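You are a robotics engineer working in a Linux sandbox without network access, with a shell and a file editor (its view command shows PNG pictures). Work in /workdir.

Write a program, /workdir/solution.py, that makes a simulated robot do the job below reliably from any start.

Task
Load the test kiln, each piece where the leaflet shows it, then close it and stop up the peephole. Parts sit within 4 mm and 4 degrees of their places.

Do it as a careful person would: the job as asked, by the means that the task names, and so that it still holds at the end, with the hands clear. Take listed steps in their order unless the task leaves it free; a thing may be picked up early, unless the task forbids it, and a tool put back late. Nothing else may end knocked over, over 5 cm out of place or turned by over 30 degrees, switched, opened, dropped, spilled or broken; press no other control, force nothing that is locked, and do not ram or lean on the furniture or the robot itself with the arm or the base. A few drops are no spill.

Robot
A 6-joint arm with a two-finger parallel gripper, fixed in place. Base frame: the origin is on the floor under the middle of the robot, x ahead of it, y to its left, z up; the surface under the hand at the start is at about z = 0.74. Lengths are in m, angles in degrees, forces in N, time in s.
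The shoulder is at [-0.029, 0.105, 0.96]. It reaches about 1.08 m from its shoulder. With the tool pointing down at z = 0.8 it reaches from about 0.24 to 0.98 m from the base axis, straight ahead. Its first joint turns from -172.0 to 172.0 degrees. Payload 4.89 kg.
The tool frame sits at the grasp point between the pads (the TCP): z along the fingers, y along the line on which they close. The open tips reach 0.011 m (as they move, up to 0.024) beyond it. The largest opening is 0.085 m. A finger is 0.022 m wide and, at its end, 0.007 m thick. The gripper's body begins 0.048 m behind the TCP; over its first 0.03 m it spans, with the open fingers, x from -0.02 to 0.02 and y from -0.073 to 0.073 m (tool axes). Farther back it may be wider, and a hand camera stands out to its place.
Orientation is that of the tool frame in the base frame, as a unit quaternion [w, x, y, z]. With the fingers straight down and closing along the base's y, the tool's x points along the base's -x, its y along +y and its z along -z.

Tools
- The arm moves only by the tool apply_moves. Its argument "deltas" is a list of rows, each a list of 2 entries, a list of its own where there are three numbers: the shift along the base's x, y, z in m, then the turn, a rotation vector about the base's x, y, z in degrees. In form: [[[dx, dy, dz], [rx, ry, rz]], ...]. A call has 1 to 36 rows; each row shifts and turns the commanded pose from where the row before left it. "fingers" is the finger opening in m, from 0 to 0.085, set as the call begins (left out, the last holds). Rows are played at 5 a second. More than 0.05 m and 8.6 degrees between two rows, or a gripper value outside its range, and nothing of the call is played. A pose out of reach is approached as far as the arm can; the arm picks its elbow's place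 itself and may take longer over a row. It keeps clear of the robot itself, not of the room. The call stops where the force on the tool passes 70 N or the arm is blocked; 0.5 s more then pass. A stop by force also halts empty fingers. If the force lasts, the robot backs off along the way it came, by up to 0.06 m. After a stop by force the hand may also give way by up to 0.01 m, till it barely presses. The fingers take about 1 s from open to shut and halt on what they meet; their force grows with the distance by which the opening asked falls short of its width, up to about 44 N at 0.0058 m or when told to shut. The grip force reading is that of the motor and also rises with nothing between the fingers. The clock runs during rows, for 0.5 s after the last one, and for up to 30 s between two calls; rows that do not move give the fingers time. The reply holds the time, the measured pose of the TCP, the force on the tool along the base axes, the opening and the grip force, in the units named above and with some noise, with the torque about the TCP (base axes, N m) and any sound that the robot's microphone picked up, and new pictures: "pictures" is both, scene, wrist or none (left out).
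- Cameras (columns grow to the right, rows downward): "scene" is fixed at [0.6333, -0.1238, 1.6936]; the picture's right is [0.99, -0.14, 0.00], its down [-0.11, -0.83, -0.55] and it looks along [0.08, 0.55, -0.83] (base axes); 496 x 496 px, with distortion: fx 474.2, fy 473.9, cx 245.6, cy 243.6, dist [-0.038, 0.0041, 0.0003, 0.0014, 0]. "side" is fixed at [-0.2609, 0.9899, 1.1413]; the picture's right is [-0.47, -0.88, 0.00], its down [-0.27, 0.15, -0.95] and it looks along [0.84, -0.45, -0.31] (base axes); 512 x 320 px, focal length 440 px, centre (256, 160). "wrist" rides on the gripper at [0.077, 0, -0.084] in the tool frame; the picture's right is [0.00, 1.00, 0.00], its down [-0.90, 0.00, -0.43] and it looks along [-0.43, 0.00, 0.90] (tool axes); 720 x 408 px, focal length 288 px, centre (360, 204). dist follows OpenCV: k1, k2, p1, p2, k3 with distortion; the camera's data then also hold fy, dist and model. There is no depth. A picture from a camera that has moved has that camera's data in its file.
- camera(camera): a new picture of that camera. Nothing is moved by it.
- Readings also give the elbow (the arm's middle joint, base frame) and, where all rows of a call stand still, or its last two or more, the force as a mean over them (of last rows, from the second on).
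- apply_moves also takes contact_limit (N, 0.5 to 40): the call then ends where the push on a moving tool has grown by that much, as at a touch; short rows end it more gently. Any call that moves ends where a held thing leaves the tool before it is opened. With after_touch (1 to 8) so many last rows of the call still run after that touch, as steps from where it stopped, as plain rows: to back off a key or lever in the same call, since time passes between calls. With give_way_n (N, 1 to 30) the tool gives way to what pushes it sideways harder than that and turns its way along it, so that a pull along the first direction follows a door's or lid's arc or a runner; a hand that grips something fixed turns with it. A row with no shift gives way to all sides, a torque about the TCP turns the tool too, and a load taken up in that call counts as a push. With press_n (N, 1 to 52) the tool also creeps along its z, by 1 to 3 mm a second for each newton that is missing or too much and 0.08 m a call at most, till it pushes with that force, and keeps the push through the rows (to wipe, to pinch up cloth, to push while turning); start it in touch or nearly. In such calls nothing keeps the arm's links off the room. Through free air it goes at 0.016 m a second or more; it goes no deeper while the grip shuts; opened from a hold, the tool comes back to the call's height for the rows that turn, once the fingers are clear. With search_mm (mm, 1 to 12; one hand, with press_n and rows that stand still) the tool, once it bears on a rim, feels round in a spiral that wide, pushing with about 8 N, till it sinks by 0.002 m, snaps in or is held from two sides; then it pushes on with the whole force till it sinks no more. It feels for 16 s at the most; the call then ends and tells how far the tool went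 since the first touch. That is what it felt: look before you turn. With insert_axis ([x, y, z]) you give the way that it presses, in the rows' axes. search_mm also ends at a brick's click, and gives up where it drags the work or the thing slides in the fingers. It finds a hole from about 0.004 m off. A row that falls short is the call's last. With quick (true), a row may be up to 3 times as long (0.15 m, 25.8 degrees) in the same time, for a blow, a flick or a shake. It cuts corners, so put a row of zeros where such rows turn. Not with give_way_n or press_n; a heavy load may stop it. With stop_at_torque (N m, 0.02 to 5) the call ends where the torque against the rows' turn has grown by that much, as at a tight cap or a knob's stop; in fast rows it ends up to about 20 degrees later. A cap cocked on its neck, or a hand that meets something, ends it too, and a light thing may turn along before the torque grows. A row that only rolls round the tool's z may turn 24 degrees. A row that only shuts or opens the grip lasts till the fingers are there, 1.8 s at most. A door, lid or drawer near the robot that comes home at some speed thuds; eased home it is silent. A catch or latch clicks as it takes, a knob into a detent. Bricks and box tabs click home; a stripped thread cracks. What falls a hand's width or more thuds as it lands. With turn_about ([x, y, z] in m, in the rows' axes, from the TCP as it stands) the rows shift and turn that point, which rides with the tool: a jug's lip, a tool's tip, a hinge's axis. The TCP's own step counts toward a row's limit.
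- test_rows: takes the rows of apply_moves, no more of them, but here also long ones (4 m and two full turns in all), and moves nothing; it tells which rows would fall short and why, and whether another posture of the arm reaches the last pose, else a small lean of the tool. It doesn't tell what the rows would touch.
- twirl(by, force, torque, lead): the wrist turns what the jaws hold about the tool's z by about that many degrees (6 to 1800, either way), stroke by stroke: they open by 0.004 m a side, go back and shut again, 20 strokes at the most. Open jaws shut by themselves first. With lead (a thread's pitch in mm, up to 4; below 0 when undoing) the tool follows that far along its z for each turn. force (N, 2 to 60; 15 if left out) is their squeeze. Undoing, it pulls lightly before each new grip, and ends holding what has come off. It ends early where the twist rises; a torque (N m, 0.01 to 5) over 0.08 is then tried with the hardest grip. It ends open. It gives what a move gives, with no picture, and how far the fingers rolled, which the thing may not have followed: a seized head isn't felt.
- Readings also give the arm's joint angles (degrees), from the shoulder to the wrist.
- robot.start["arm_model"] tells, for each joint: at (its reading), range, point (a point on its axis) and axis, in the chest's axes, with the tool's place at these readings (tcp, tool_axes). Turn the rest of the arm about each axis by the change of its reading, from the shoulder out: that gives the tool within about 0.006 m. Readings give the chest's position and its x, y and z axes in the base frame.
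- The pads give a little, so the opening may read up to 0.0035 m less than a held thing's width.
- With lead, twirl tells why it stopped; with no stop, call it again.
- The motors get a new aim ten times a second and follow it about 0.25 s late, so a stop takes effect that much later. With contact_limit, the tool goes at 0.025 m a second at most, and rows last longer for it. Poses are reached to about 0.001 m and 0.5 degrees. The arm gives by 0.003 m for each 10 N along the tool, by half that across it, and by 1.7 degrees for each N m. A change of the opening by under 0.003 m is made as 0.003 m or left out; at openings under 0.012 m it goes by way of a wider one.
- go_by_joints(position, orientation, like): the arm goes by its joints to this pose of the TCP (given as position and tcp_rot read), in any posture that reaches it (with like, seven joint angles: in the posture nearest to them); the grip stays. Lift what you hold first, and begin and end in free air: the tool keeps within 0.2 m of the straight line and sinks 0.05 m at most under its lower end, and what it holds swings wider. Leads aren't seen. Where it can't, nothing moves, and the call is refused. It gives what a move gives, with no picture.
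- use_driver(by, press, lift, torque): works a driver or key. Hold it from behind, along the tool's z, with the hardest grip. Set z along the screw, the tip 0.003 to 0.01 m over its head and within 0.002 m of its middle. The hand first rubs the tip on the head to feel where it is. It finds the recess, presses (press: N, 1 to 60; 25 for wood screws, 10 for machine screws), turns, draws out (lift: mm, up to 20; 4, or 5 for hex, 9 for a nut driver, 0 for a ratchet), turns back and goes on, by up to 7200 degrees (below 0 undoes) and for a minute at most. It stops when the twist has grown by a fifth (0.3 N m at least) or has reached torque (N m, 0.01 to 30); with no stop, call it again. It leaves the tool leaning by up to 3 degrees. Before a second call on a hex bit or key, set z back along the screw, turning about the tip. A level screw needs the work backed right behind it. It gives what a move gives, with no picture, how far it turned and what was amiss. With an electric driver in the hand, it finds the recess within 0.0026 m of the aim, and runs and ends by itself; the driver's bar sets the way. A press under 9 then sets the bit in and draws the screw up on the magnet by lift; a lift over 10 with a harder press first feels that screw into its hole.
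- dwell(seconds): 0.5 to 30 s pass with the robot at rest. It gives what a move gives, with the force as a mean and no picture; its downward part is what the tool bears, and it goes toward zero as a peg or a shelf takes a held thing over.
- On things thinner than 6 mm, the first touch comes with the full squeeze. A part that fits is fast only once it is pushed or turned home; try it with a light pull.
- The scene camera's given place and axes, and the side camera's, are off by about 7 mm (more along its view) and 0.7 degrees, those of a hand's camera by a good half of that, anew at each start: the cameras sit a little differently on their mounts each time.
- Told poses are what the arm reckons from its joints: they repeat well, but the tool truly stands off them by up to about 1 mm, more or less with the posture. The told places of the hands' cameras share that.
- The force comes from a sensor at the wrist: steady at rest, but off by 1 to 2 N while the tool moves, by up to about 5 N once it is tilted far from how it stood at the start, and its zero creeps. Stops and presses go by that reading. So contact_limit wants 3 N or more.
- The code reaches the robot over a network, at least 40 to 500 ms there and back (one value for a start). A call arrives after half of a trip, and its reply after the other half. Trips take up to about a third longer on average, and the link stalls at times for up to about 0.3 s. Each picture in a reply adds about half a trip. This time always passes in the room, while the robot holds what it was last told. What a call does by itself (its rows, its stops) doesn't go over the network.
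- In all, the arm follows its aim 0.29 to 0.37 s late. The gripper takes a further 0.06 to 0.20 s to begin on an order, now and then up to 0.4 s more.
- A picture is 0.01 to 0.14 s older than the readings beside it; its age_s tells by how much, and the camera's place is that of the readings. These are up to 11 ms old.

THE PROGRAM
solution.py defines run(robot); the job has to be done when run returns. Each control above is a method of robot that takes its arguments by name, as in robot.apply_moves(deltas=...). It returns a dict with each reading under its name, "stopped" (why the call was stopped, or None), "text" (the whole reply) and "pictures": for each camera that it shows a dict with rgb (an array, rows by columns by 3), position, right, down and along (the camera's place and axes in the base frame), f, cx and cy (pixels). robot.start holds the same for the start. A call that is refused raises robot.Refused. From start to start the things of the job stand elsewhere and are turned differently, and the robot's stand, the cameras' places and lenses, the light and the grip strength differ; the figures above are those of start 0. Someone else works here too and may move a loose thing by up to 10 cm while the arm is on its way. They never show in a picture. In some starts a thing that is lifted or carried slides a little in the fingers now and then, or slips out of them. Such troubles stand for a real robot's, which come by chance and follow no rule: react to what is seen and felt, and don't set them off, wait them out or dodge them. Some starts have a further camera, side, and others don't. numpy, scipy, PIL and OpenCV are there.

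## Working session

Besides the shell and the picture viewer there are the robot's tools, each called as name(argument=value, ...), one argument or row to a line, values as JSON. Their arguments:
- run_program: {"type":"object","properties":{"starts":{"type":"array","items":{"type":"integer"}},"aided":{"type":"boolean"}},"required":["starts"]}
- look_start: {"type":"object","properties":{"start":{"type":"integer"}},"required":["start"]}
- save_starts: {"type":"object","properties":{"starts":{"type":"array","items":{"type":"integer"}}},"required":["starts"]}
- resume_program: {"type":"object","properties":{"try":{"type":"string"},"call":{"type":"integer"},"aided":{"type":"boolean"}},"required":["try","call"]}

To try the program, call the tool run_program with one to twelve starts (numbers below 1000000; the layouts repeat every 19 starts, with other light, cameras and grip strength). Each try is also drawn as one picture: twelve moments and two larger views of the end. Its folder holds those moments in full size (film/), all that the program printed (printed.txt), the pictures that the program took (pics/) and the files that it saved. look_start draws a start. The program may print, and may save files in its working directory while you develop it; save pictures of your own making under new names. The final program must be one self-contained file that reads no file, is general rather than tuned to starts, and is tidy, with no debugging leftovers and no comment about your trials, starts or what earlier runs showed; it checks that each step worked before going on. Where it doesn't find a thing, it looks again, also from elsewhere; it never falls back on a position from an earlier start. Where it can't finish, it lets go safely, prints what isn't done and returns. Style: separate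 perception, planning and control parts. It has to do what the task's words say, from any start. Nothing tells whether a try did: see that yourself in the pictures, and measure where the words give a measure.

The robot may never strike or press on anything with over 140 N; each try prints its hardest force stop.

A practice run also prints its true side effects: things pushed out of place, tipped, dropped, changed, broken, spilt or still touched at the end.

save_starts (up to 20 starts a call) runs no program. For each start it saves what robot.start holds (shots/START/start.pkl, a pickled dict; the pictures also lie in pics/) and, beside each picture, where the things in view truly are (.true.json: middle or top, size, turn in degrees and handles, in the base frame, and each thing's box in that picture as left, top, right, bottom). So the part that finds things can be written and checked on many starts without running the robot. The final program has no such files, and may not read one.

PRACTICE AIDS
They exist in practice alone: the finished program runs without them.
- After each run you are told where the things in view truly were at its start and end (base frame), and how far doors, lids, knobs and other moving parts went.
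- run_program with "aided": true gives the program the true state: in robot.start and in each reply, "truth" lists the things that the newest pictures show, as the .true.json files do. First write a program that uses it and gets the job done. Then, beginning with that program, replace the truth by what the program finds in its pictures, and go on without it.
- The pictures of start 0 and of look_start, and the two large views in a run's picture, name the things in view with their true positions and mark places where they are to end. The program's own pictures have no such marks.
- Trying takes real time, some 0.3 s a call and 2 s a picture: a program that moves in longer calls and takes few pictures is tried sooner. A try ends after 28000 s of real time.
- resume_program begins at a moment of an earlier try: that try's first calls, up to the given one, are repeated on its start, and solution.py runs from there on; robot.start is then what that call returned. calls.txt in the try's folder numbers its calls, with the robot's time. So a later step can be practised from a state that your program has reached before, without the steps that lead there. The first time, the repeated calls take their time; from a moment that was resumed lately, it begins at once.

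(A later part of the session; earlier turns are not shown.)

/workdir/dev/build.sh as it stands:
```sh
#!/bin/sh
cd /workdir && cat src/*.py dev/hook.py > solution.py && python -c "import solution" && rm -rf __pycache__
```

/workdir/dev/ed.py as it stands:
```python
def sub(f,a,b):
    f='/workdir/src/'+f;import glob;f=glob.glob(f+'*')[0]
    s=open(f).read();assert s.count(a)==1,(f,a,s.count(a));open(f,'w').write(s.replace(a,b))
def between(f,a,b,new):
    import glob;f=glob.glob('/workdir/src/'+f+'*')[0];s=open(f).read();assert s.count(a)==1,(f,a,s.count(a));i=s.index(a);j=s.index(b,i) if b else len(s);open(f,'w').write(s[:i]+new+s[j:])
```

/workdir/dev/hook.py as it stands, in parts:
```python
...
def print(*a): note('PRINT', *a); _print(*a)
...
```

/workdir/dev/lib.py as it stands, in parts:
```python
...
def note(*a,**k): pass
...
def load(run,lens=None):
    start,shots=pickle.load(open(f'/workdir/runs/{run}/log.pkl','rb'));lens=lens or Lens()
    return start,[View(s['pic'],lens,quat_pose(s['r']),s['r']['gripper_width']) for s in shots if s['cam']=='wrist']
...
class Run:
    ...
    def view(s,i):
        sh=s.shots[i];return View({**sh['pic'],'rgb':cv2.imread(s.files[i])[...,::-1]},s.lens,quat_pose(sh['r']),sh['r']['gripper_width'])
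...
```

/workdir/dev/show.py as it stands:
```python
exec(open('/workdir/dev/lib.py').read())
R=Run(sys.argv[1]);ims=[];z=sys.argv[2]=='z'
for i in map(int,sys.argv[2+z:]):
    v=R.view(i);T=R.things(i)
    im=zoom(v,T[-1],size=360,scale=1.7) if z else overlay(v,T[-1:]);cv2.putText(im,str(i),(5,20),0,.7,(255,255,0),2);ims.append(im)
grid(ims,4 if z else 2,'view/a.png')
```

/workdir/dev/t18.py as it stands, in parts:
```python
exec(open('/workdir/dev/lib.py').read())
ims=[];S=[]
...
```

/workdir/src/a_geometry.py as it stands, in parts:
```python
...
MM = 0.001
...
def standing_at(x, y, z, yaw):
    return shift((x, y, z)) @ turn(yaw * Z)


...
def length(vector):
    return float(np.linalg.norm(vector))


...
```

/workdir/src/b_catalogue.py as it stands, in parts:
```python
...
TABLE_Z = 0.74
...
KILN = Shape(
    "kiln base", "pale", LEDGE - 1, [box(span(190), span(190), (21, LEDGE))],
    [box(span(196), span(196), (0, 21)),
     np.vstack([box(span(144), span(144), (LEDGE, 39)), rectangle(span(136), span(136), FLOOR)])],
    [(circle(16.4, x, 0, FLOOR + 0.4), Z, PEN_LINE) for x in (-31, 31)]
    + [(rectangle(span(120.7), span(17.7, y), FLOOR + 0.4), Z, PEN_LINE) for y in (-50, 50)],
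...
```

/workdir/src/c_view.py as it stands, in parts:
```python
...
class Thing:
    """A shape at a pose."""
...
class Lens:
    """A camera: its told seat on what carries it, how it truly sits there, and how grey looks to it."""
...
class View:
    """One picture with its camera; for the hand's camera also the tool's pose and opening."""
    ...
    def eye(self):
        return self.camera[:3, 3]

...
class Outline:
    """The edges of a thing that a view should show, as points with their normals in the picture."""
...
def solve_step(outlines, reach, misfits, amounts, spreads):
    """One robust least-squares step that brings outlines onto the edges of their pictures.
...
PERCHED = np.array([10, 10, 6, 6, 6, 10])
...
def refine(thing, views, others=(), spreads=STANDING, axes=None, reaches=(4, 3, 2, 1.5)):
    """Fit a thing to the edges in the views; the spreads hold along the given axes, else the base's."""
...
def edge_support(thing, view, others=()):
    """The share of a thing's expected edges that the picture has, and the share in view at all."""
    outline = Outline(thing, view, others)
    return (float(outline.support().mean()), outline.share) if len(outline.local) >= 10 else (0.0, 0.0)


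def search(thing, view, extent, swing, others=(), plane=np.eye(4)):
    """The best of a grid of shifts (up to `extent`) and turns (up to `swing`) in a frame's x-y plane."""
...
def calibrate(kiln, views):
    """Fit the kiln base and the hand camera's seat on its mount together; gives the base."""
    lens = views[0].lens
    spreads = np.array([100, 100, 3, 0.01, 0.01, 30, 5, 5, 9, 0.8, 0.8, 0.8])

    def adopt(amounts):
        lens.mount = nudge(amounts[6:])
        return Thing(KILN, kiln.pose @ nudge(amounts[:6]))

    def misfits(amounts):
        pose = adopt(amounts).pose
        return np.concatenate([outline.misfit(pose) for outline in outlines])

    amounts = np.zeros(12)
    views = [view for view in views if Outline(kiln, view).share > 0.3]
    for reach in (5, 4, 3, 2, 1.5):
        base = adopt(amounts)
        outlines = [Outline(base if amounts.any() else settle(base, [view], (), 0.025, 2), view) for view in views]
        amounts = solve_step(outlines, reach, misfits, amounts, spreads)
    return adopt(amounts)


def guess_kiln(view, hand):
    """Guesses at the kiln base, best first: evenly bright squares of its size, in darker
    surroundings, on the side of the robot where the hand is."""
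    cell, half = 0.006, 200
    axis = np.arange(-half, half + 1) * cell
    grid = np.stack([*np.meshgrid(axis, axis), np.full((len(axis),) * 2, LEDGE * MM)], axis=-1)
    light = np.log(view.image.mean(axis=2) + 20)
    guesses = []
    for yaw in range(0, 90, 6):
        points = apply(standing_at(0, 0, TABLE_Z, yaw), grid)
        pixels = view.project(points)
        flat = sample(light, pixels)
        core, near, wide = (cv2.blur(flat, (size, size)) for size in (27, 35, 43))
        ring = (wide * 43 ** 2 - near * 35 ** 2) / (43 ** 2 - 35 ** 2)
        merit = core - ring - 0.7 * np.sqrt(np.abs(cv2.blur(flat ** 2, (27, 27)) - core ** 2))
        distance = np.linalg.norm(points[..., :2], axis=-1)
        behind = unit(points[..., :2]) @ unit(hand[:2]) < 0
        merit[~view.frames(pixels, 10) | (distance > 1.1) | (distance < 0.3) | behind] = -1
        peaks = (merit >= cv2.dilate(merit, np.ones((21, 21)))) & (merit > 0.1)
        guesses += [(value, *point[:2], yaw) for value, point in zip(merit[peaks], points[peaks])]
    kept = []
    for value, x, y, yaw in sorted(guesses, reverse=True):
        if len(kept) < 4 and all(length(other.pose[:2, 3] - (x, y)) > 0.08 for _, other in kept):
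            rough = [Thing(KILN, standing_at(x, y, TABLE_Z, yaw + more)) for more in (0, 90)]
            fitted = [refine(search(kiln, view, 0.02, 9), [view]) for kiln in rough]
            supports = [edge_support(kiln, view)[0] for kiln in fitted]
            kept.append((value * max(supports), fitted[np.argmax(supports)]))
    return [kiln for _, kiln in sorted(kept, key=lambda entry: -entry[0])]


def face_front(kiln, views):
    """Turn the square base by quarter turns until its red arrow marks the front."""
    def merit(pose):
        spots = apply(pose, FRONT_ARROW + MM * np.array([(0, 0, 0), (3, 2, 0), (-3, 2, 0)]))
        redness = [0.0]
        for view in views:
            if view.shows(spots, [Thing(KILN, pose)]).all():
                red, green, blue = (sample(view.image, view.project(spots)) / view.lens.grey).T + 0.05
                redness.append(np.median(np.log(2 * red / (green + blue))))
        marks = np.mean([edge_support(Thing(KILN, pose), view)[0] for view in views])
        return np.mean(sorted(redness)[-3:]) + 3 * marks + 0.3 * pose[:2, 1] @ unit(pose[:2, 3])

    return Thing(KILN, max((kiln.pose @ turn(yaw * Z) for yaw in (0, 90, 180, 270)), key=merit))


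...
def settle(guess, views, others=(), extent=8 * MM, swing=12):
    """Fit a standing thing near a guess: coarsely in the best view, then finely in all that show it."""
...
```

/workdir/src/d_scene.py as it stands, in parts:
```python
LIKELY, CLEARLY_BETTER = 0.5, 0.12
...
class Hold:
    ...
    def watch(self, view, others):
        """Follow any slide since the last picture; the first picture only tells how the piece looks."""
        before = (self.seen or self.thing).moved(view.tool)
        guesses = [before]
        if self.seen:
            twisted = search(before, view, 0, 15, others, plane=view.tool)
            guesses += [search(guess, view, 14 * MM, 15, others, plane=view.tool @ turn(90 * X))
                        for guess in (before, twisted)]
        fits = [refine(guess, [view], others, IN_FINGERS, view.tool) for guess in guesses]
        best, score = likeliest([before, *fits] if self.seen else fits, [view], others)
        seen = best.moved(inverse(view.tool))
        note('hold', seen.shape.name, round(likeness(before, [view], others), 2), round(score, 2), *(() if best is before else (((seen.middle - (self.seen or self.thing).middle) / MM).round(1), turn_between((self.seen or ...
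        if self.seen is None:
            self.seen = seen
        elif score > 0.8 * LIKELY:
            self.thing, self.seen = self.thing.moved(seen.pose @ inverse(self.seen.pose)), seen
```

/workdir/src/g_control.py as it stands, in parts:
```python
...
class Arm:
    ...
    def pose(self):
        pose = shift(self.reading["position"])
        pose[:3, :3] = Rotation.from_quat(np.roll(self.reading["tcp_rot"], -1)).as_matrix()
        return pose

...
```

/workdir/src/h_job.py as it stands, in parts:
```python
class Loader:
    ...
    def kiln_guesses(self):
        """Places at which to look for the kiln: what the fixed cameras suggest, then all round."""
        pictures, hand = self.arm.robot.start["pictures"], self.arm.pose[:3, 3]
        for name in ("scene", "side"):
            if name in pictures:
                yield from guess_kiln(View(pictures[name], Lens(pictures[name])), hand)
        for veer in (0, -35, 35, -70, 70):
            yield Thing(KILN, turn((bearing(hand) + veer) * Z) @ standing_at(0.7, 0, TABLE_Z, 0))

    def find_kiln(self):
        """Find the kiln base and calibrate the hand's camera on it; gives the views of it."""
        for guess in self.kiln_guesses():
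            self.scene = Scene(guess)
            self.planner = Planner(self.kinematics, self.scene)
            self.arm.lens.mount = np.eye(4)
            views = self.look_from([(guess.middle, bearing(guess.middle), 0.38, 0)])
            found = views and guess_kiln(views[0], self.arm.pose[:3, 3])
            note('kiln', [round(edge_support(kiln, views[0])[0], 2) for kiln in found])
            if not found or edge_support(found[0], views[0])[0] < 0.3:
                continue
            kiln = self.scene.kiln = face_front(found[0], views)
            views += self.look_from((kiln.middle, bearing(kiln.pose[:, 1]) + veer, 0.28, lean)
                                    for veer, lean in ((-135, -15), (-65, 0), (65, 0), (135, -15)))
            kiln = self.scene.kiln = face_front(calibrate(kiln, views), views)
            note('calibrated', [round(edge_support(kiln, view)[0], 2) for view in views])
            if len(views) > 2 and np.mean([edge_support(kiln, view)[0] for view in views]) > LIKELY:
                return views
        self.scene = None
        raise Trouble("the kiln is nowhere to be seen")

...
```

```bash
cd /workdir && ls runs/015_start0; cat runs/015_start0/printed.txt; cut -c1-140 runs/015_start9/notes.txt | grep -v found; for r in 0 3 10; do echo == $r; grep -E "doubt|fit[0-9]|PRINT|!!|cpu|placed" runs/015_start$r/notes.txt | cut -c1-110 | cut -d' ' -f3- | tr '\n' ';'; done
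```

```text
calls.txt
film
film.png
log.pkl
notes.txt
pics
printed.txt
solution.py
The kiln is loaded and closed, and the peephole is stopped.
2 p0 kiln [0.47, 0.22, 0.24, 0.1]
10 p4 calibrated [0.78, 0.86, 0.87, 0.86, 0.9]
22 p10 survey [0.6076 0.5948 0.7388] -44.84 11 13 2
22 p10 move pink dish 0.9 0.0 [ 23.  40.  96. 135.  90.  51.] 
24 p11 sight pink dish 0.9 [0.0003 0.002 ]
28 p11 grip 43.7 35.5 [0.3, 0.5, 0.7] [-0.3  0.1  0.1]
29 p12 hold pink dish 0.52 0.83 [-0.3  0.6 -0.3] [-0.1 -1.4 -0. ] 
32 p13 hold pink dish 0.68 0.83 [ 0.4 -0.  -0.3] [0.1 2.4 0. ] SLID
35 p13 touch 0.8 [0.3, 0.1, 0.5] 43.7 [ 0.3 -0.2  0.8]
39 p14 sight pink dish 0.8 [0.001 0.002]
39 p14 placed pink dish [1. 0.]
39 p14 move yellow dish 1.1 0.0 [ 15.  46.  83. 129.  90. -20.] 
41 p15 sight yellow dish 0.89 [0.0008 0.0019]
45 p15 grip 42.1 24.4 [0.1, 0.9, 0.2] [ 0.1  0.  -0.2]
46 p16 hold yellow dish 0.64 0.77 [ 0.9  0.5 -1.1] [0.1 0.6 0. ] 
49 p17 hold yellow dish 0.73 0.73
52 p17 touch -0.3 [0.2, 1.0, 1.0] 42.1 [ 0.3 -0.3 -0.3]
56 p18 sight yellow dish 0.82 [0.0006 0.002 ]
56 p18 placed yellow dish [0.6 0. ]
56 p18 move prop 2.4 0.0 [ 55.  58.  57. 115.  90. -65.] 
58 p19 sight prop 0.92 [0.0011 0.1706]
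62 p19 grip 17.9 28.6 [1.0, 0.8, 0.9] [-0.3  0.3 -0. ]
63 p20 hold prop 0.44 0.93 [0.2 0.6 0.4] [-0.  -0.3  0.2] 
66 p21 hold prop 0.84 0.84
69 p21 touch -0.2 [0.7, 0.1, 0.0] 17.9 [-0.   0.3 -0.2]
73 p22 sight prop 0.84 [0.0014 0.2132]
73 p22 placed prop [1.4 0.2]
73 p22 move prop 1.7 0.0 [ 66.  51.  70. 121.  90. -47.] 
75 p23 sight prop 0.91 [0.0006 0.2986]
79 p23 grip 17.9 31.1 [0.0, 0.0, 0.9] [-0.1  0.1 -0. ]
80 p24 hold prop 0.31 0.95 [0.3 0.6 0.6] [-0.  -0.1  0.1] 
83 p25 hold prop 0.85 0.85
86 p25 touch 0.1 [0.2, 0.6, 0.9] 17.9 [-0.4  0.4  0.1]
90 p26 sight prop 0.95 [0.0017 0.1654]
90 p26 placed prop [1.7 0.2]
94 p28 doubt? pink dish 2 0.72 [0. 0.]
94 p28 doubt? yellow dish 2 0.71 [0. 0.]
94 p28 doubt? prop 2 0.8 [0. 0.]
94 p28 doubt? prop 2 0.87 [0.0007 0.1254]
94 p28 move shelf 1.7 0.0 [ 32.  39.  99. 137.  90.  87.] 
96 p29 sight shelf 0.91 [0.0009 0.1083]
100 p29 grip 51.9 39.8 [0.1, 1.4, 1.2] [-0.2 -0.1 -0. ]
101 p30 hold shelf 0.3 0.51 [ 0.3  0.5 -0.9] [-0.1 -0.1  0.1] 
104 p31 hold shelf 0.82 0.82
107 p31 touch 0.0 [0.0, 0.1, 1.2] 51.9 [0.2 0.8 0. ]
111 p32 sight shelf 0.88 [0.0008 0.0735]
111 p32 placed shelf [0.8 0.1]
111 p32 move shelf 3.2 0.2 [ 59.  45.  89. 144.  93.  18.] 
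113 p33 sight shelf 0.94 [0.001  0.0693]
117 p33 grip 51.9 40.2 [-0.3, 1.2, 1.3] [-0.1 -0.1 -0. ]
118 p34 hold shelf 0.6 0.91 [-0.   0.6 -0.2] [-0.  -0.1 -0.1] 
121 p35 hold shelf 0.19 0.83 [ 1.4 -0.   6.3] [0.2 4.6 0. ] SLID
124 p35 touch 0.6 [0.1, 0.9, 1.6] 51.9 [-0.2  0.1  0.6]
128 p36 sight shelf 0.89 [0.0008 0.1476]
128 p36 placed shelf [0.8 0.1]
128 p36 move green vase 0.7 0.0 [ 24.  51.  72. 123.  90.  25.] 
130 p37 sight green vase 0.84 [0.0005 0.0019]
134 p37 grip 41.0 35.2 [-0.4, 0.1, 0.0] [-0.3  0.   0.9]
135 p38 hold green vase 0.54 0.84 [ 0.6  0.7 -0.6] [ 0.1 -0.4 -0. ] 
138 p39 hold green vase 0.81 0.81
141 p39 touch 1.4 [0.0, 0.2, 1.5] 41.0 [-0.2 -0.   1.4]
145 p40 sight green vase 0.79 [0.001 0.002]
145 p40 placed green vase [1. 0.]
145 p40 move blue cup 1.4 0.0 [  3.  47.  80. 127.  90.  47.] 
147 p41 sight blue cup 0.88 [0.0004 0.002 ]
151 p41 grip 37.8 24.4 [0.3, 0.1, 0.9] [-0.   0.   0.1]
152 p42 hold blue cup 0.56 0.8 [-0.2  0.6 -0.1] [-0.2 -0.6 -0. ] 
155 p43 hold blue cup 0.86 0.86
158 p43 touch 0.5 [0.9, 0.3, 1.8] 37.8 [0.3 0.3 0.5]
162 p44 sight blue cup 0.92 [0.0012 0.002 ]
162 p44 placed blue cup [1.2 0. ]
162 p44 move cone pack 2.3 1.0 [  27.   66.   42.  109.   90. -100.] 
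164 p45 sight cone pack 0.78 [0.0009 0.4893]
168 p45 grip 42.1 40.3 [0.3, 0.9, 1.1] [-0.1 -0.3  0.1]
169 p46 hold cone pack 0.41 0.76 [ 0.6  0.5 -0.1] [ 0.2 -1.1 -0.1] 
172 p47 hold cone pack 0.82 0.82
175 p47 touch 0.7 [0.1, 0.1, 1.3] 42.1 [ 0.3 -0.1  0.7]
179 p48 sight cone pack 0.77 [5.00e-04 8.13e-01]
179 p48 placed cone pack [0.5 0.8]
179 p48 move purple bowl 2.7 1.0 [ 30.  71.  38. 127.  81. -26.] 
181 p49 sight purple bowl 0.67 [0.0011 0.002 ]
185 p49 grip 45.6 35.3 [0.3, 0.7, 1.9] [0.4 0.2 0.2]
186 p50 hold purple bowl 0.55 0.67 [ 1.6  0.6 -2.1] [ 0.   0.3 -0. ] 
189 p51 hold purple bowl 0.49 0.67 [ 0.9  0.6 -1.3] [-0.6 -0.6  0.2] SLID
192 p51 touch 0.7 [0.0, 0.3, 1.8] 45.6 [0.3 0.4 0.7]
196 p52 sight purple bowl 0.76 [0.0003 0.002 ]
196 p52 placed purple bowl [0.3 0. ]
200 p54 doubt? green vase 2 0.88 [0. 0.]
200 p54 doubt? blue cup 2 0.85 [0.0011 0.    ]
200 p54 doubt? cone pack 2 0.75 [0. 0.]
200 p54 doubt? purple bowl 2 0.75 [0. 0.]
200 p54 move wall section 6.9 5.2 [ 53.  75.  25. 130.  88.  -3.] 
202 p55 sight wall section 0.84 [0.0003 0.1399]
206 p55 grip 21.8 41.0 [0.3, 0.5, 1.9] [-0.  -0.3 -0.2]
207 p56 hold wall section 0.42 0.64 [-0.3  0.5  0. ] [-0.1 -0.1 -0.1] 
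210 p57 hold wall section 0.03 0.35 [ 5.7 -0.7 10.6] [ 1.   0.2 -0.1] SLID
214 p57 touch 10.4 [1.4, 0.2, -1.1] 21.8 [-0.9 -1.6 10.4]
216 p58 hold wall section 0.04 0.38 [ 5.4 -0.4 11.5] [ 1.1  0.6 -0.2] SLID
220 p58 touch 10.7 [0.9, 0.0, -2.3] 21.8 [ 0.8 -1.  10.7]
222 p59 hold wall section 0.04 0.46 [ 5.3 -0.6 10.5] [ 0.8 -0.3  0. ] SLID
228 p59 touch -0.5 [0.7, 0.2, -2.0] 21.8 [-0.4 -1.1 -0.5]
232 p60 sight wall section 0.91 [0.0012 0.1041]
232 p60 placed wall section [1.2 0.1]
236 p62 doubt? green vase 2 0.87 [0. 0.]
236 p62 doubt? blue cup 2 0.87 [0.001 0.   ]
236 p62 doubt? cone pack 2 0.75 [0. 0.]
236 p62 doubt? purple bowl 2 0.76 [0. 0.]
236 p62 doubt? wall section 2 0.7 [0. 0.]
236 p62 move lid 0.8 0.2 [ 15.  66.  41. 117.  88. -14.] 
238 p63 sight lid 0.9 [0.0007 0.0493]
242 p63 grip 31.6 40.3 [-0.5, -0.1, 0.8] [-0.1  0.5 -0.3]
243 p64 hold lid 0.4 0.82 [ 0.5  0.2 -0.7] [-0.2 -0.3 -0.1] 
246 p65 hold lid 0.71 0.71
252 p65 touch -0.2 [0.1, 0.5, 6.8] 31.6 [ 0.2  0.2 -0.2]
257 p66 sight lid 0.88 [0.0007 0.2774]
257 p66 placed lid [0.7 0.3]
257 p66 move bung 5.6 1.2 [ 7. 56. 60. 96. 90. -1.] 
259 p67 sight bung 0.84 [5.000e-04 6.931e-01]
263 p67 grip 24.2 40.6 [1.5, 0.5, 0.4] [ 0.2 -0.4  0.4]
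264 p68 hold bung 0.57 0.81 [-0.   0.4  0.2] [-0.1 -7.8  0.1] 
267 p69 hold bung 0.76 0.76
273 p69 touch -1.0 [-5.8, -5.2, 1.8] 24.2 [1.  1.  1.2]
281 p71 sight bung 0.7 [0.0004 0.0123]
281 p71 placed bung [0.4 0. ]
285 p73 doubt? lid 2 0.87 [0.0012 0.4004]
285 p73 doubt? bung 1 0.9 [0.0011 0.16  ]
285 p73 PRINT The kiln is loaded and closed, and the peephole is stopped.
285 p73 cpu 44 sim 710.4 pictures 74
== 0
placed pink dish [0.6 0. ];placed yellow dish [0.5 0. ];placed prop [0.8 0.3];placed prop [1.1 0.3];doubt? pink dish 2 0.66 [0. 0.];doubt? yellow dish 2 0.76 [0. 0.];doubt? prop 2 0.87 [0.0009 0.0629];doubt? prop 2 0.89 [0.0005 0.2017];placed shelf [0.3 0.3];placed shelf [0.7 0.3];placed green vase [0.6 0. ];placed blue cup [0.3 0. ];placed cone pack [2.2 0.5];placed purple bowl [0.6 0. ];doubt? green vase 2 0.86 [0. 0.];doubt? blue cup 2 0.8 [0. 0.];doubt? cone pack 2 0.75 [0. 0.];doubt? purple bowl 2 0.72 [0. 0.];placed wall section [0.2 0.1];doubt? green vase 2 0.78 [0. 0.];doubt? blue cup 2 0.87 [0. 0.];doubt? cone pack 2 0.72 [0. 0.];doubt? purple bowl 2 0.68 [0. 0.];doubt? wall section 2 0.72 [0. 0.];placed lid [1.  0.2];sight bung 0.82 [1.7000e-03 2.6334e+00] fit1;placed bung [1.7 2.6];doubt? lid 2 0.78 [0. 0.];doubt? bung 1 0.79 [0. 0.];PRINT The kiln is loaded and closed, and the peephole is stopped.;cpu 47 sim 638.7 pictures 72;== 3
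placed pink dish [0.4 0. ];placed yellow dish [0.5 0. ];placed prop [0.5 0. ];placed prop [0.9 0.1];doubt? pink dish 2 0.71 [0. 0.];doubt? yellow dish 2 0.87 [0. 0.];doubt? prop 2 0.9 [0. 0.];doubt? prop 2 0.79 [0. 0.];PRINT shelf: the fingers met something;doubt? pink dish 2 0.7 [0. 0.];doubt? yellow dish 2 0.84 [0. 0.];doubt? prop 2 0.91 [0. 0.];doubt? prop 2 0.79 [0. 0.];placed shelf [0.9 0.1];placed shelf [0.8 0.2];placed green vase [0.7 0. ];placed blue cup [0.7 0. ];placed cone pack [0.7 0.6];placed purple bowl [0.4 0. ];doubt? green vase 2 0.82 [0. 0.];doubt? blue cup 2 0.81 [0. 0.];doubt? cone pack 2 0.76 [0. 0.];doubt? purple bowl 2 0.73 [0. 0.];placed wall section [0.8 0.3];doubt? green vase 2 0.88 [0. 0.];doubt? blue cup 2 0.88 [0.0008 0.0001];doubt? cone pack 2 0.77 [0. 0.];doubt? purple bowl 2 0.76 [0.0007 0.    ];doubt? wall section 2 0.76 [0. 0.];placed lid [1.7 0.2];placed bung [2.2 0. ];doubt? lid 2 0.74 [0. 0.];doubt? bung 1 0.8 [0. 0.];PRINT The kiln is loaded and closed, and the peephole is stopped.;cpu 49 sim 723.2 pictures 81;== 10
placed pink dish [0.3 0. ];placed yellow dish [0.2 0. ];PRINT prop: the fingers met something;placed prop [0.1 0. ];placed prop [0.5 0.1];doubt? pink dish 2 0.72 [0. 0.];doubt? yellow dish 2 0.79 [0. 0.];doubt? prop 2 0.86 [0. 0.];doubt? prop 2 0.88 [0. 0.];placed shelf [0.5 0.3];placed shelf [0.6 0. ];placed green vase [0.6 0. ];placed blue cup [0.2 0. ];placed cone pack [0.4 0.7];placed purple bowl [0.2 0. ];doubt? green vase 2 0.82 [0. 0.];doubt? blue cup 2 0.87 [0.0009 0.0001];doubt? cone pack 2 0.82 [0.0007 0.458 ];doubt? purple bowl 2 0.71 [0. 0.];placed wall section [1.1 0.2];doubt? green vase 2 0.82 [0. 0.];doubt? blue cup 2 0.85 [0.0009 0.0001];doubt? cone pack 2 0.68 [0. 0.];doubt? purple bowl 2 0.7 [0. 0.];doubt?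 wall section 2 0.79 [0. 0.];placed lid [1.3 0.2];placed bung [1.3 1.3];doubt? lid 2 0.82 [0. 0.];doubt? bung 1 0.85 [1.100e-03 1.362e+00];PRINT The kiln is loaded and closed, and the peephole is stopped.;cpu 48 sim 655.0 pictures 75;
```

View /workdir/runs/015_start9/film.png

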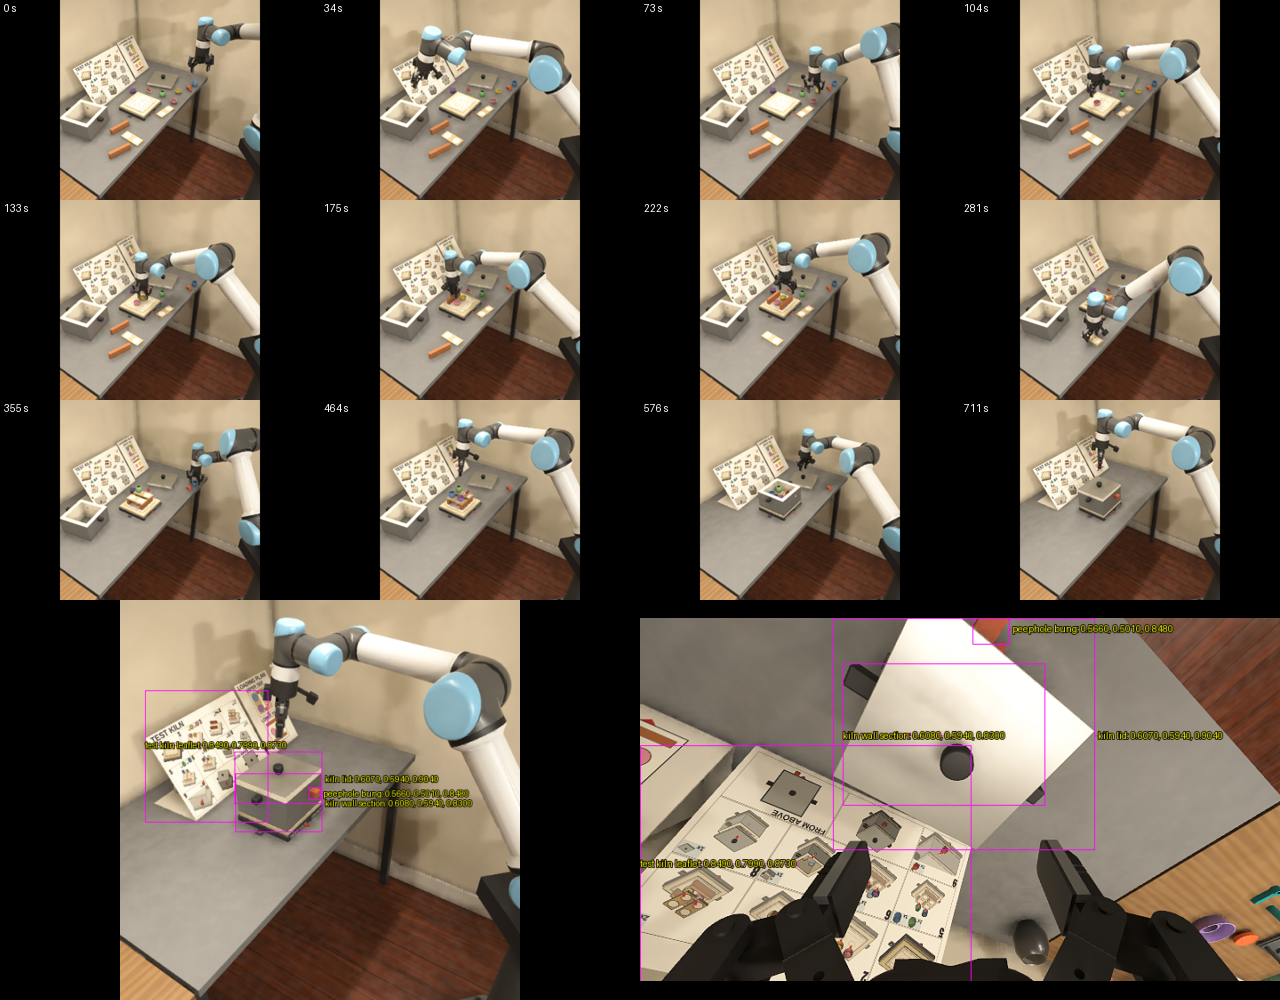

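```bash
cd /workdir && python dev/show.py 015_start9 56 57 58 59
```

```text
(no output)
```

View /workdir/view/a.png

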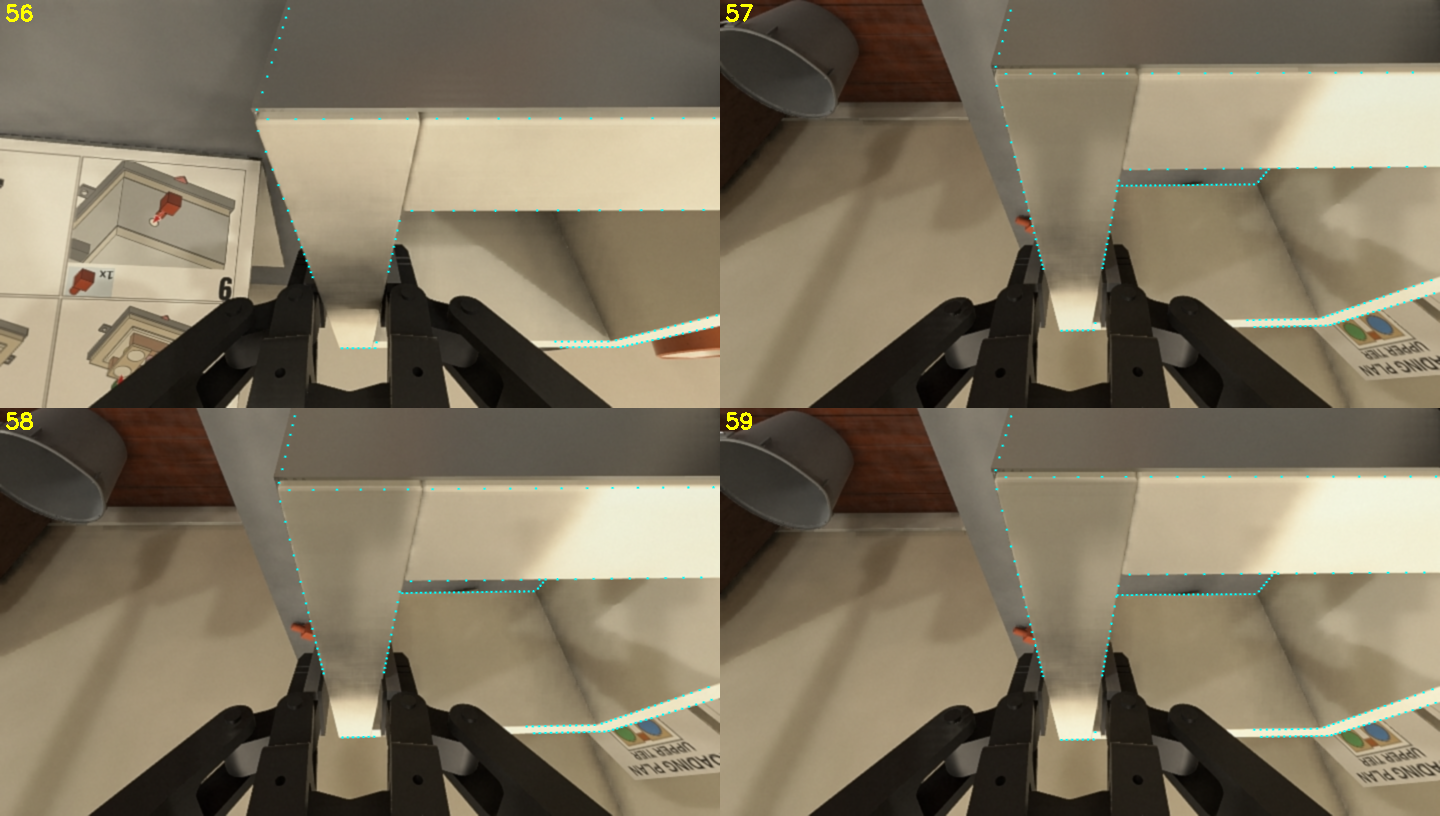

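```bash
cd /workdir && python - <<'E'
exec(open('/workdir/dev/ed.py').read())
sub('d','elif score > 0.8 * LIKELY:','elif score > 0.5 * LIKELY:')
between('c','    kept = []\n','def face_front','''    kept = []
    for value, x, y, yaw in sorted(guesses, reverse=True):
        if len(kept) < 4 and all(length(other.pose[:2, 3] - (x, y)) > 0.08 for _, _, other in kept):
            rough = [search(Thing(KILN, standing_at(x, y, TABLE_Z, yaw + more)), view, 0.02, 9)
                     for more in (0, 90)]
            supports = [edge_support(refine(kiln, [view], (), PERCHED), view)[0] for kiln in rough]
            kept.append((value * max(supports), max(supports), refine(rough[np.argmax(supports)], [view])))
    return [entry[1:] for entry in sorted(kept, key=lambda entry: -entry[0])]


''')
sub('c','''    """Guesses at the kiln base, best first: evenly bright squares of its size, in darker
    surroundings, on the side of the robot where the hand is."""''','''    """Guesses at the kiln base with their edge support, best first: evenly bright squares of its
    size, in darker surroundings, on the side of the robot where the hand is."""''')
sub('c','''    for reach in (5, 4, 3, 2, 1.5):
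        base = adopt(amounts)
        outlines = [Outline(base if amounts.any() else settle(base, [view], (), 0.025, 2), view) for view in views]
        amounts = solve_step(outlines, reach, misfits, amounts, spreads)
''','''    fits = [refine(search(adopt(amounts), view, 0.025, 2), [view], (), PERCHED) for view in views]
    for reach in (5, 4, 3, 2, 1.5):
        outlines = [Outline(fit, view) for fit, view in zip(fits, views)]
        amounts = solve_step(outlines, reach, misfits, amounts, spreads)
        fits = [adopt(amounts)] * len(views)
''')
sub('h','''                yield from guess_kiln(View(pictures[name], Lens(pictures[name])), hand)''','''                yield from (kiln for _, kiln in guess_kiln(View(pictures[name], Lens(pictures[name])), hand))''')
sub('h','''            note('kiln', [round(edge_support(kiln, views[0])[0], 2) for kiln in found])
            if not found or edge_support(found[0], views[0])[0] < 0.3:
                continue
            kiln = self.scene.kiln = face_front(found[0], views)
''','''            note('kiln', [round(support, 2) for support, _ in found])
            support, kiln = max(found, key=lambda entry: entry[0], default=(0, None))
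            if support < 0.9 * LIKELY:
                continue
            kiln = self.scene.kiln = face_front(kiln, views)
''')
E
cat > dev/t16.py <<'E'
exec(open('/workdir/dev/lib.py').read())
for run in sys.argv[1:]:
    R=Run(run);V=[R.view(i) for i in range(11)];m=R.mount.copy();R.lens.mount=np.eye(4);t0=time.time()
    g=guess_kiln(V[0],V[0].tool[:3,3]);k=face_front(g[0][1],V[:1])
    k=calibrate(k,V[:5]);print(run,[round(s,2) for s,_ in g],[round(edge_support(k,v)[0],2) for v in V[:5]],end=' ')
    k=calibrate(k,V);print((R.lens.mount[:3,3]/MM).round(1),'was',(m[:3,3]/MM).round(1),((k.pose-R.scene[0].pose)[:3,3]/MM).round(1),round(time.time()-t0,1))
E
cat > dev/t19.py <<'E'
exec(open('/workdir/dev/lib.py').read())
for n in range(19):
    s=pickle.load(open(f'shots/{n}/start.pkl','rb'));out=[]
    for c in ('scene','side'):
        if c in s['pictures']: out+=[c]+[(round(a,2),*map(float,k.pose[:2,3].round(2))) for a,k in guess_kiln(View(s['pictures'][c],Lens(s['pictures'][c])),np.array(s['position']))[:3]]
    print(n,*out)
E
export OMP_NUM_THREADS=1 OPENBLAS_NUM_THREADS=1; python dev/t16.py 015_start{0,3,9,10} 010_start{1,2,4,6,7,8} > /tmp/a.txt & python dev/t19.py; wait; cat /tmp/a.txt
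```

```text
0 scene (0.72, 0.66, 0.53) (0.35, 0.89, 0.65) (0.21, 0.17, 0.83) side (0.77, 0.62, 0.57) (0.31, 0.36, 0.66) (0.2, 0.14, 0.55)
1 scene (0.6, 0.6, 0.59) (0.32, 0.38, 0.64) (0.28, 0.77, -0.6) side (0.63, 0.61, 0.59) (0.29, 0.31, 0.63) (0.22, 0.62, 0.87)
2 scene (0.55, 0.65, 0.56) (0.3, 0.2, 0.82) (0.26, 0.41, 0.61) side (0.65, 0.65, 0.56) (0.25, 0.48, 0.09) (0.14, 0.31, 0.0)
3 scene (0.78, 0.6, 0.58) (0.29, 0.37, 0.63) (0.24, 0.38, 0.22) side (0.71, 0.61, 0.58) (0.3, 0.36, 0.65) (0.27, 0.19, 0.48)
4 scene (0.61, 0.68, 0.51) (0.3, 0.23, 0.77) (0.25, 0.42, 0.58) side (0.65, 0.7, 0.52) (0.28, 0.58, -0.29) (0.26, 0.22, 0.2)
5 scene (0.6, 0.54, 0.53) (0.37, 0.3, 0.57) (0.31, -0.07, 0.95) side (0.62, 0.6, 0.56) (0.2, 0.23, 0.23) (0.19, 0.05, 0.31)
6 scene (0.74, 0.64, 0.6) (0.29, 0.38, 0.65) (0.18, 1.03, -0.19) side (0.55, 0.64, 0.58) (0.33, -0.11, 0.32) (0.37, -0.02, 1.0)
7 scene (0.73, 0.46, 0.53) (0.27, 0.74, 0.62) (0.18, 0.58, -0.12) side (0.77, 0.46, 0.53) (0.26, 0.06, 0.28) (0.14, 0.29, 0.12)
8 scene (0.74, 0.64, 0.56) (0.26, 0.4, 0.62) (0.2, 0.41, 0.21) side (0.67, 0.66, 0.55) (0.35, 0.37, 0.64) (0.18, 0.52, 0.8)
9 scene (0.62, 0.58, 0.6) (0.28, 0.12, 0.86) (0.23, 0.33, 0.65) side (0.53, 0.61, 0.59) (0.28, -0.14, 0.3) (0.23, 0.26, -0.34)
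10 scene (0.71, 0.54, 0.5) (0.36, 0.82, 0.63) (0.34, 0.93, 0.55) side (0.43, 0.52, 0.49) (0.35, 0.22, 0.54) (0.24, -0.21, 0.6)
11 scene (0.78, 0.52, -0.47) (0.28, 0.58, -0.21) (0.31, 0.4, -0.97) side (0.59, 0.53, -0.47) (0.42, -0.25, -0.64) (0.25, 0.32, 0.11)
12 scene (0.74, 0.61, 0.44) (0.28, 0.25, 0.61) (0.28, 0.35, 0.52) side (0.56, 0.6, 0.46) (0.33, 0.33, -0.03) (0.2, -0.11, 0.31)
13 scene (0.76, 0.64, 0.49) (0.25, 0.39, 0.54) (0.23, 0.46, 0.12) side (0.62, 0.66, 0.5) (0.26, 0.32, -0.02) (0.21, 0.23, 0.2)
14 scene (0.78, 0.54, 0.43) (0.28, 0.32, 0.49) (0.26, 0.1, 0.71) side (0.67, 0.54, 0.45) (0.21, 0.31, 0.05) (0.26, 0.45, -0.19)
15 scene (0.67, 0.66, 0.52) (0.36, 0.41, 0.57) (0.32, 0.19, 0.79) side (0.61, 0.67, 0.52) (0.23, 0.1, 0.29) (0.23, 0.19, 0.78)
16 scene (0.59, 0.78, 0.47) (0.32, 0.27, 0.74) (0.34, 0.33, -0.13) side (0.7, 0.71, 0.49) (0.17, 0.41, 0.19) (0.18, 0.13, 0.35)
17 scene (0.72, 0.65, 0.49) (0.27, 0.48, 0.0) (0.24, 0.19, 0.76) side (0.71, 0.67, 0.47) (0.33, 0.37, 0.54) (0.26, 0.15, 0.44)
18 scene (0.7, 0.58, 0.56) (0.25, 0.33, 0.66) (0.37, 0.66, 0.9) side (0.66, 0.56, 0.56) (0.24, -0.06, 0.3) (0.21, 0.21, 0.22)
015_start0 [0.81, 0.27, 0.26] [0.8, 0.89, 0.87, 0.92, 0.9] [-1.8  0.9  5.9] was [-1.8  0.9  5.9] [ 0. -0.  0.] 3.6
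015_start3 [0.8, 0.2] [0.79, 0.93, 0.88, 0.91, 0.92] [-0.1 -4.8 -4.7] was [-0.1 -4.8 -4.7] [ 0.  0. -0.] 3.2
015_start9 [0.79, 0.23, 0.24, 0.1] [0.78, 0.86, 0.87, 0.86, 0.9] [  3.6   0.1 -10.7] was [  3.6   0.1 -10.7] [-0.  0. -0.] 3.4
015_start10 [0.83, 0.29, 0.31, 0.26] [0.82, 0.9, 0.88, 0.92, 0.87] [-1.4  3.1  4. ] was [-1.4  3.1  4. ] [-0.  0. -0.] 3.6
010_start1 [0.8, 0.2, 0.18, 0.18] [0.8, 0.91, 0.87, 0.91, 0.9] [-0.5  3.9  2.5] was [-0.6  2.5  2. ] [ 0.8 -0.2  0.1] 3.3
010_start2 [0.81, 0.32] [0.81, 0.87, 0.86, 0.92, 0.91] [-0.   2.6 -1.8] was [-1.1  3.  -1.4] [-1.1  0.5  0.1] 3.5
010_start4 [0.78, 0.34, 0.17] [0.77, 0.86, 0.83, 0.88, 0.84] [-0.9  1.7 -2.8] was [-0.4  0.6 -4.2] [ 1.1 -0.1 -0.9] 3.2
010_start6 [0.86, 0.16] [0.84, 0.92, 0.87, 0.93, 0.91] [-2.9  2.3 -0.8] was [-3.9  1.9 -1.8] [-0.5  0.6 -0.6] 3.4
010_start7 [0.77, 0.25, 0.2, 0.21] [0.77, 0.85, 0.82, 0.85, 0.85] [-2.  -2.6 -6. ] was [-1.6 -2.4 -5.7] [-0.  -1.   0.2] 3.4
010_start8 [0.81, 0.2, 0.11] [0.8, 0.92, 0.88, 0.89, 0.89] [ 6.7 -0.7  3.5] was [ 5.9 -1.4  2.9] [-0.5  0.8 -0.1] 3.4
```

```bash
cd /workdir && sh dev/build.sh; cat > dev/sum.sh <<'E'
#!/bin/sh
# short digest of a batch's notes
for d in /workdir/runs/$1_start*; do python - "$d" <<'P'
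import sys,re
d=sys.argv[1];L=open(d+'/notes.txt').read().splitlines();out=[]
for l in L:
    w=l.split(' ',2)
    if len(w)<3: out.append(l);continue
    p,t=w[1],w[2];num=[float(x) for x in re.findall(r'-?\d+\.?\d*(?:e[-+]\d+)?',t)]
    k=t.split()[0]
    if k=='PRINT' and 'loaded and closed' not in t or k in('!!','Traceback'): out.append(p+' '+t[:90])
    elif k=='placed' and (num[0]>1.9 or num[1]>2): out.append(p+' '+t)
    elif k=='sight' and (num[0]<.62 or num[1]>.0035): out.append(p+' '+t)
    elif k=='found' and num[0]<.58: out.append(p+' '+t[:60])
    elif k=='doubt?' and (num[1]<.55 or num[2]>.0015): out.append(p+' '+t)
    elif k=='hold' and (num[1]<.45 or 'SLID' in t and max(map(abs,num[2:5]))>2.5): out.append(p+' '+t)
    elif k=='touch' and abs(num[0])>2.5: out.append(p+' '+t)
    elif k=='move' and 'relay' in t: out.append(p+' '+t[:28]+' relay')
    elif k=='cpu': out.append(t)
print(d.split('_')[-1]+':',' | '.join(re.sub(r'\s+',' ',o) for o in out))
P
done
E
sh dev/sum.sh 015
```

```text
start0: p47 hold cone pack 0.26 0.61 [-0.6 -0. 3.2] [-0. 5.9 0. ] SLID | p48 placed cone pack [2.2 0.5] | p56 hold wall section 0.21 0.28 [ 0.2 0.4 -0. ] [-0.2 0.6 0.4]  | p57 hold wall section 0.15 0.15 | p69 placed bung [1.7 2.6] | cpu 47 sim 638.7 pictures 72
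start10: p19 PRINT prop: the fingers met something | cpu 48 sim 655.0 pictures 75
start3: p29 PRINT shelf: the fingers met something | p59 move wall section 12.4 5.2 [ relay | p78 placed bung [2.2 0. ] | cpu 49 sim 723.2 pictures 81
start9: p35 hold shelf 0.19 0.83 [ 1.4 -0. 6.3] [0.2 4.6 0. ] SLID | p57 hold wall section 0.03 0.35 [ 5.7 -0.7 10.6] [ 1. 0.2 -0.1] SLID | p57 touch 10.4 [1.4, 0.2, -1.1] 21.8 [-0.9 -1.6 10.4] | p58 hold wall section 0.04 0.38 [ 5.4 -0.4 11.5] [ 1.1 0.6 -0.2] SLID | p58 touch 10.7 [0.9, 0.0, -2.3] 21.8 [ 0.8 -1. 10.7] | p59 hold wall section 0.04 0.46 [ 5.3 -0.6 10.5] [ 0.8 -0.3 0. ] SLID | cpu 44 sim 710.4 pictures 74
```

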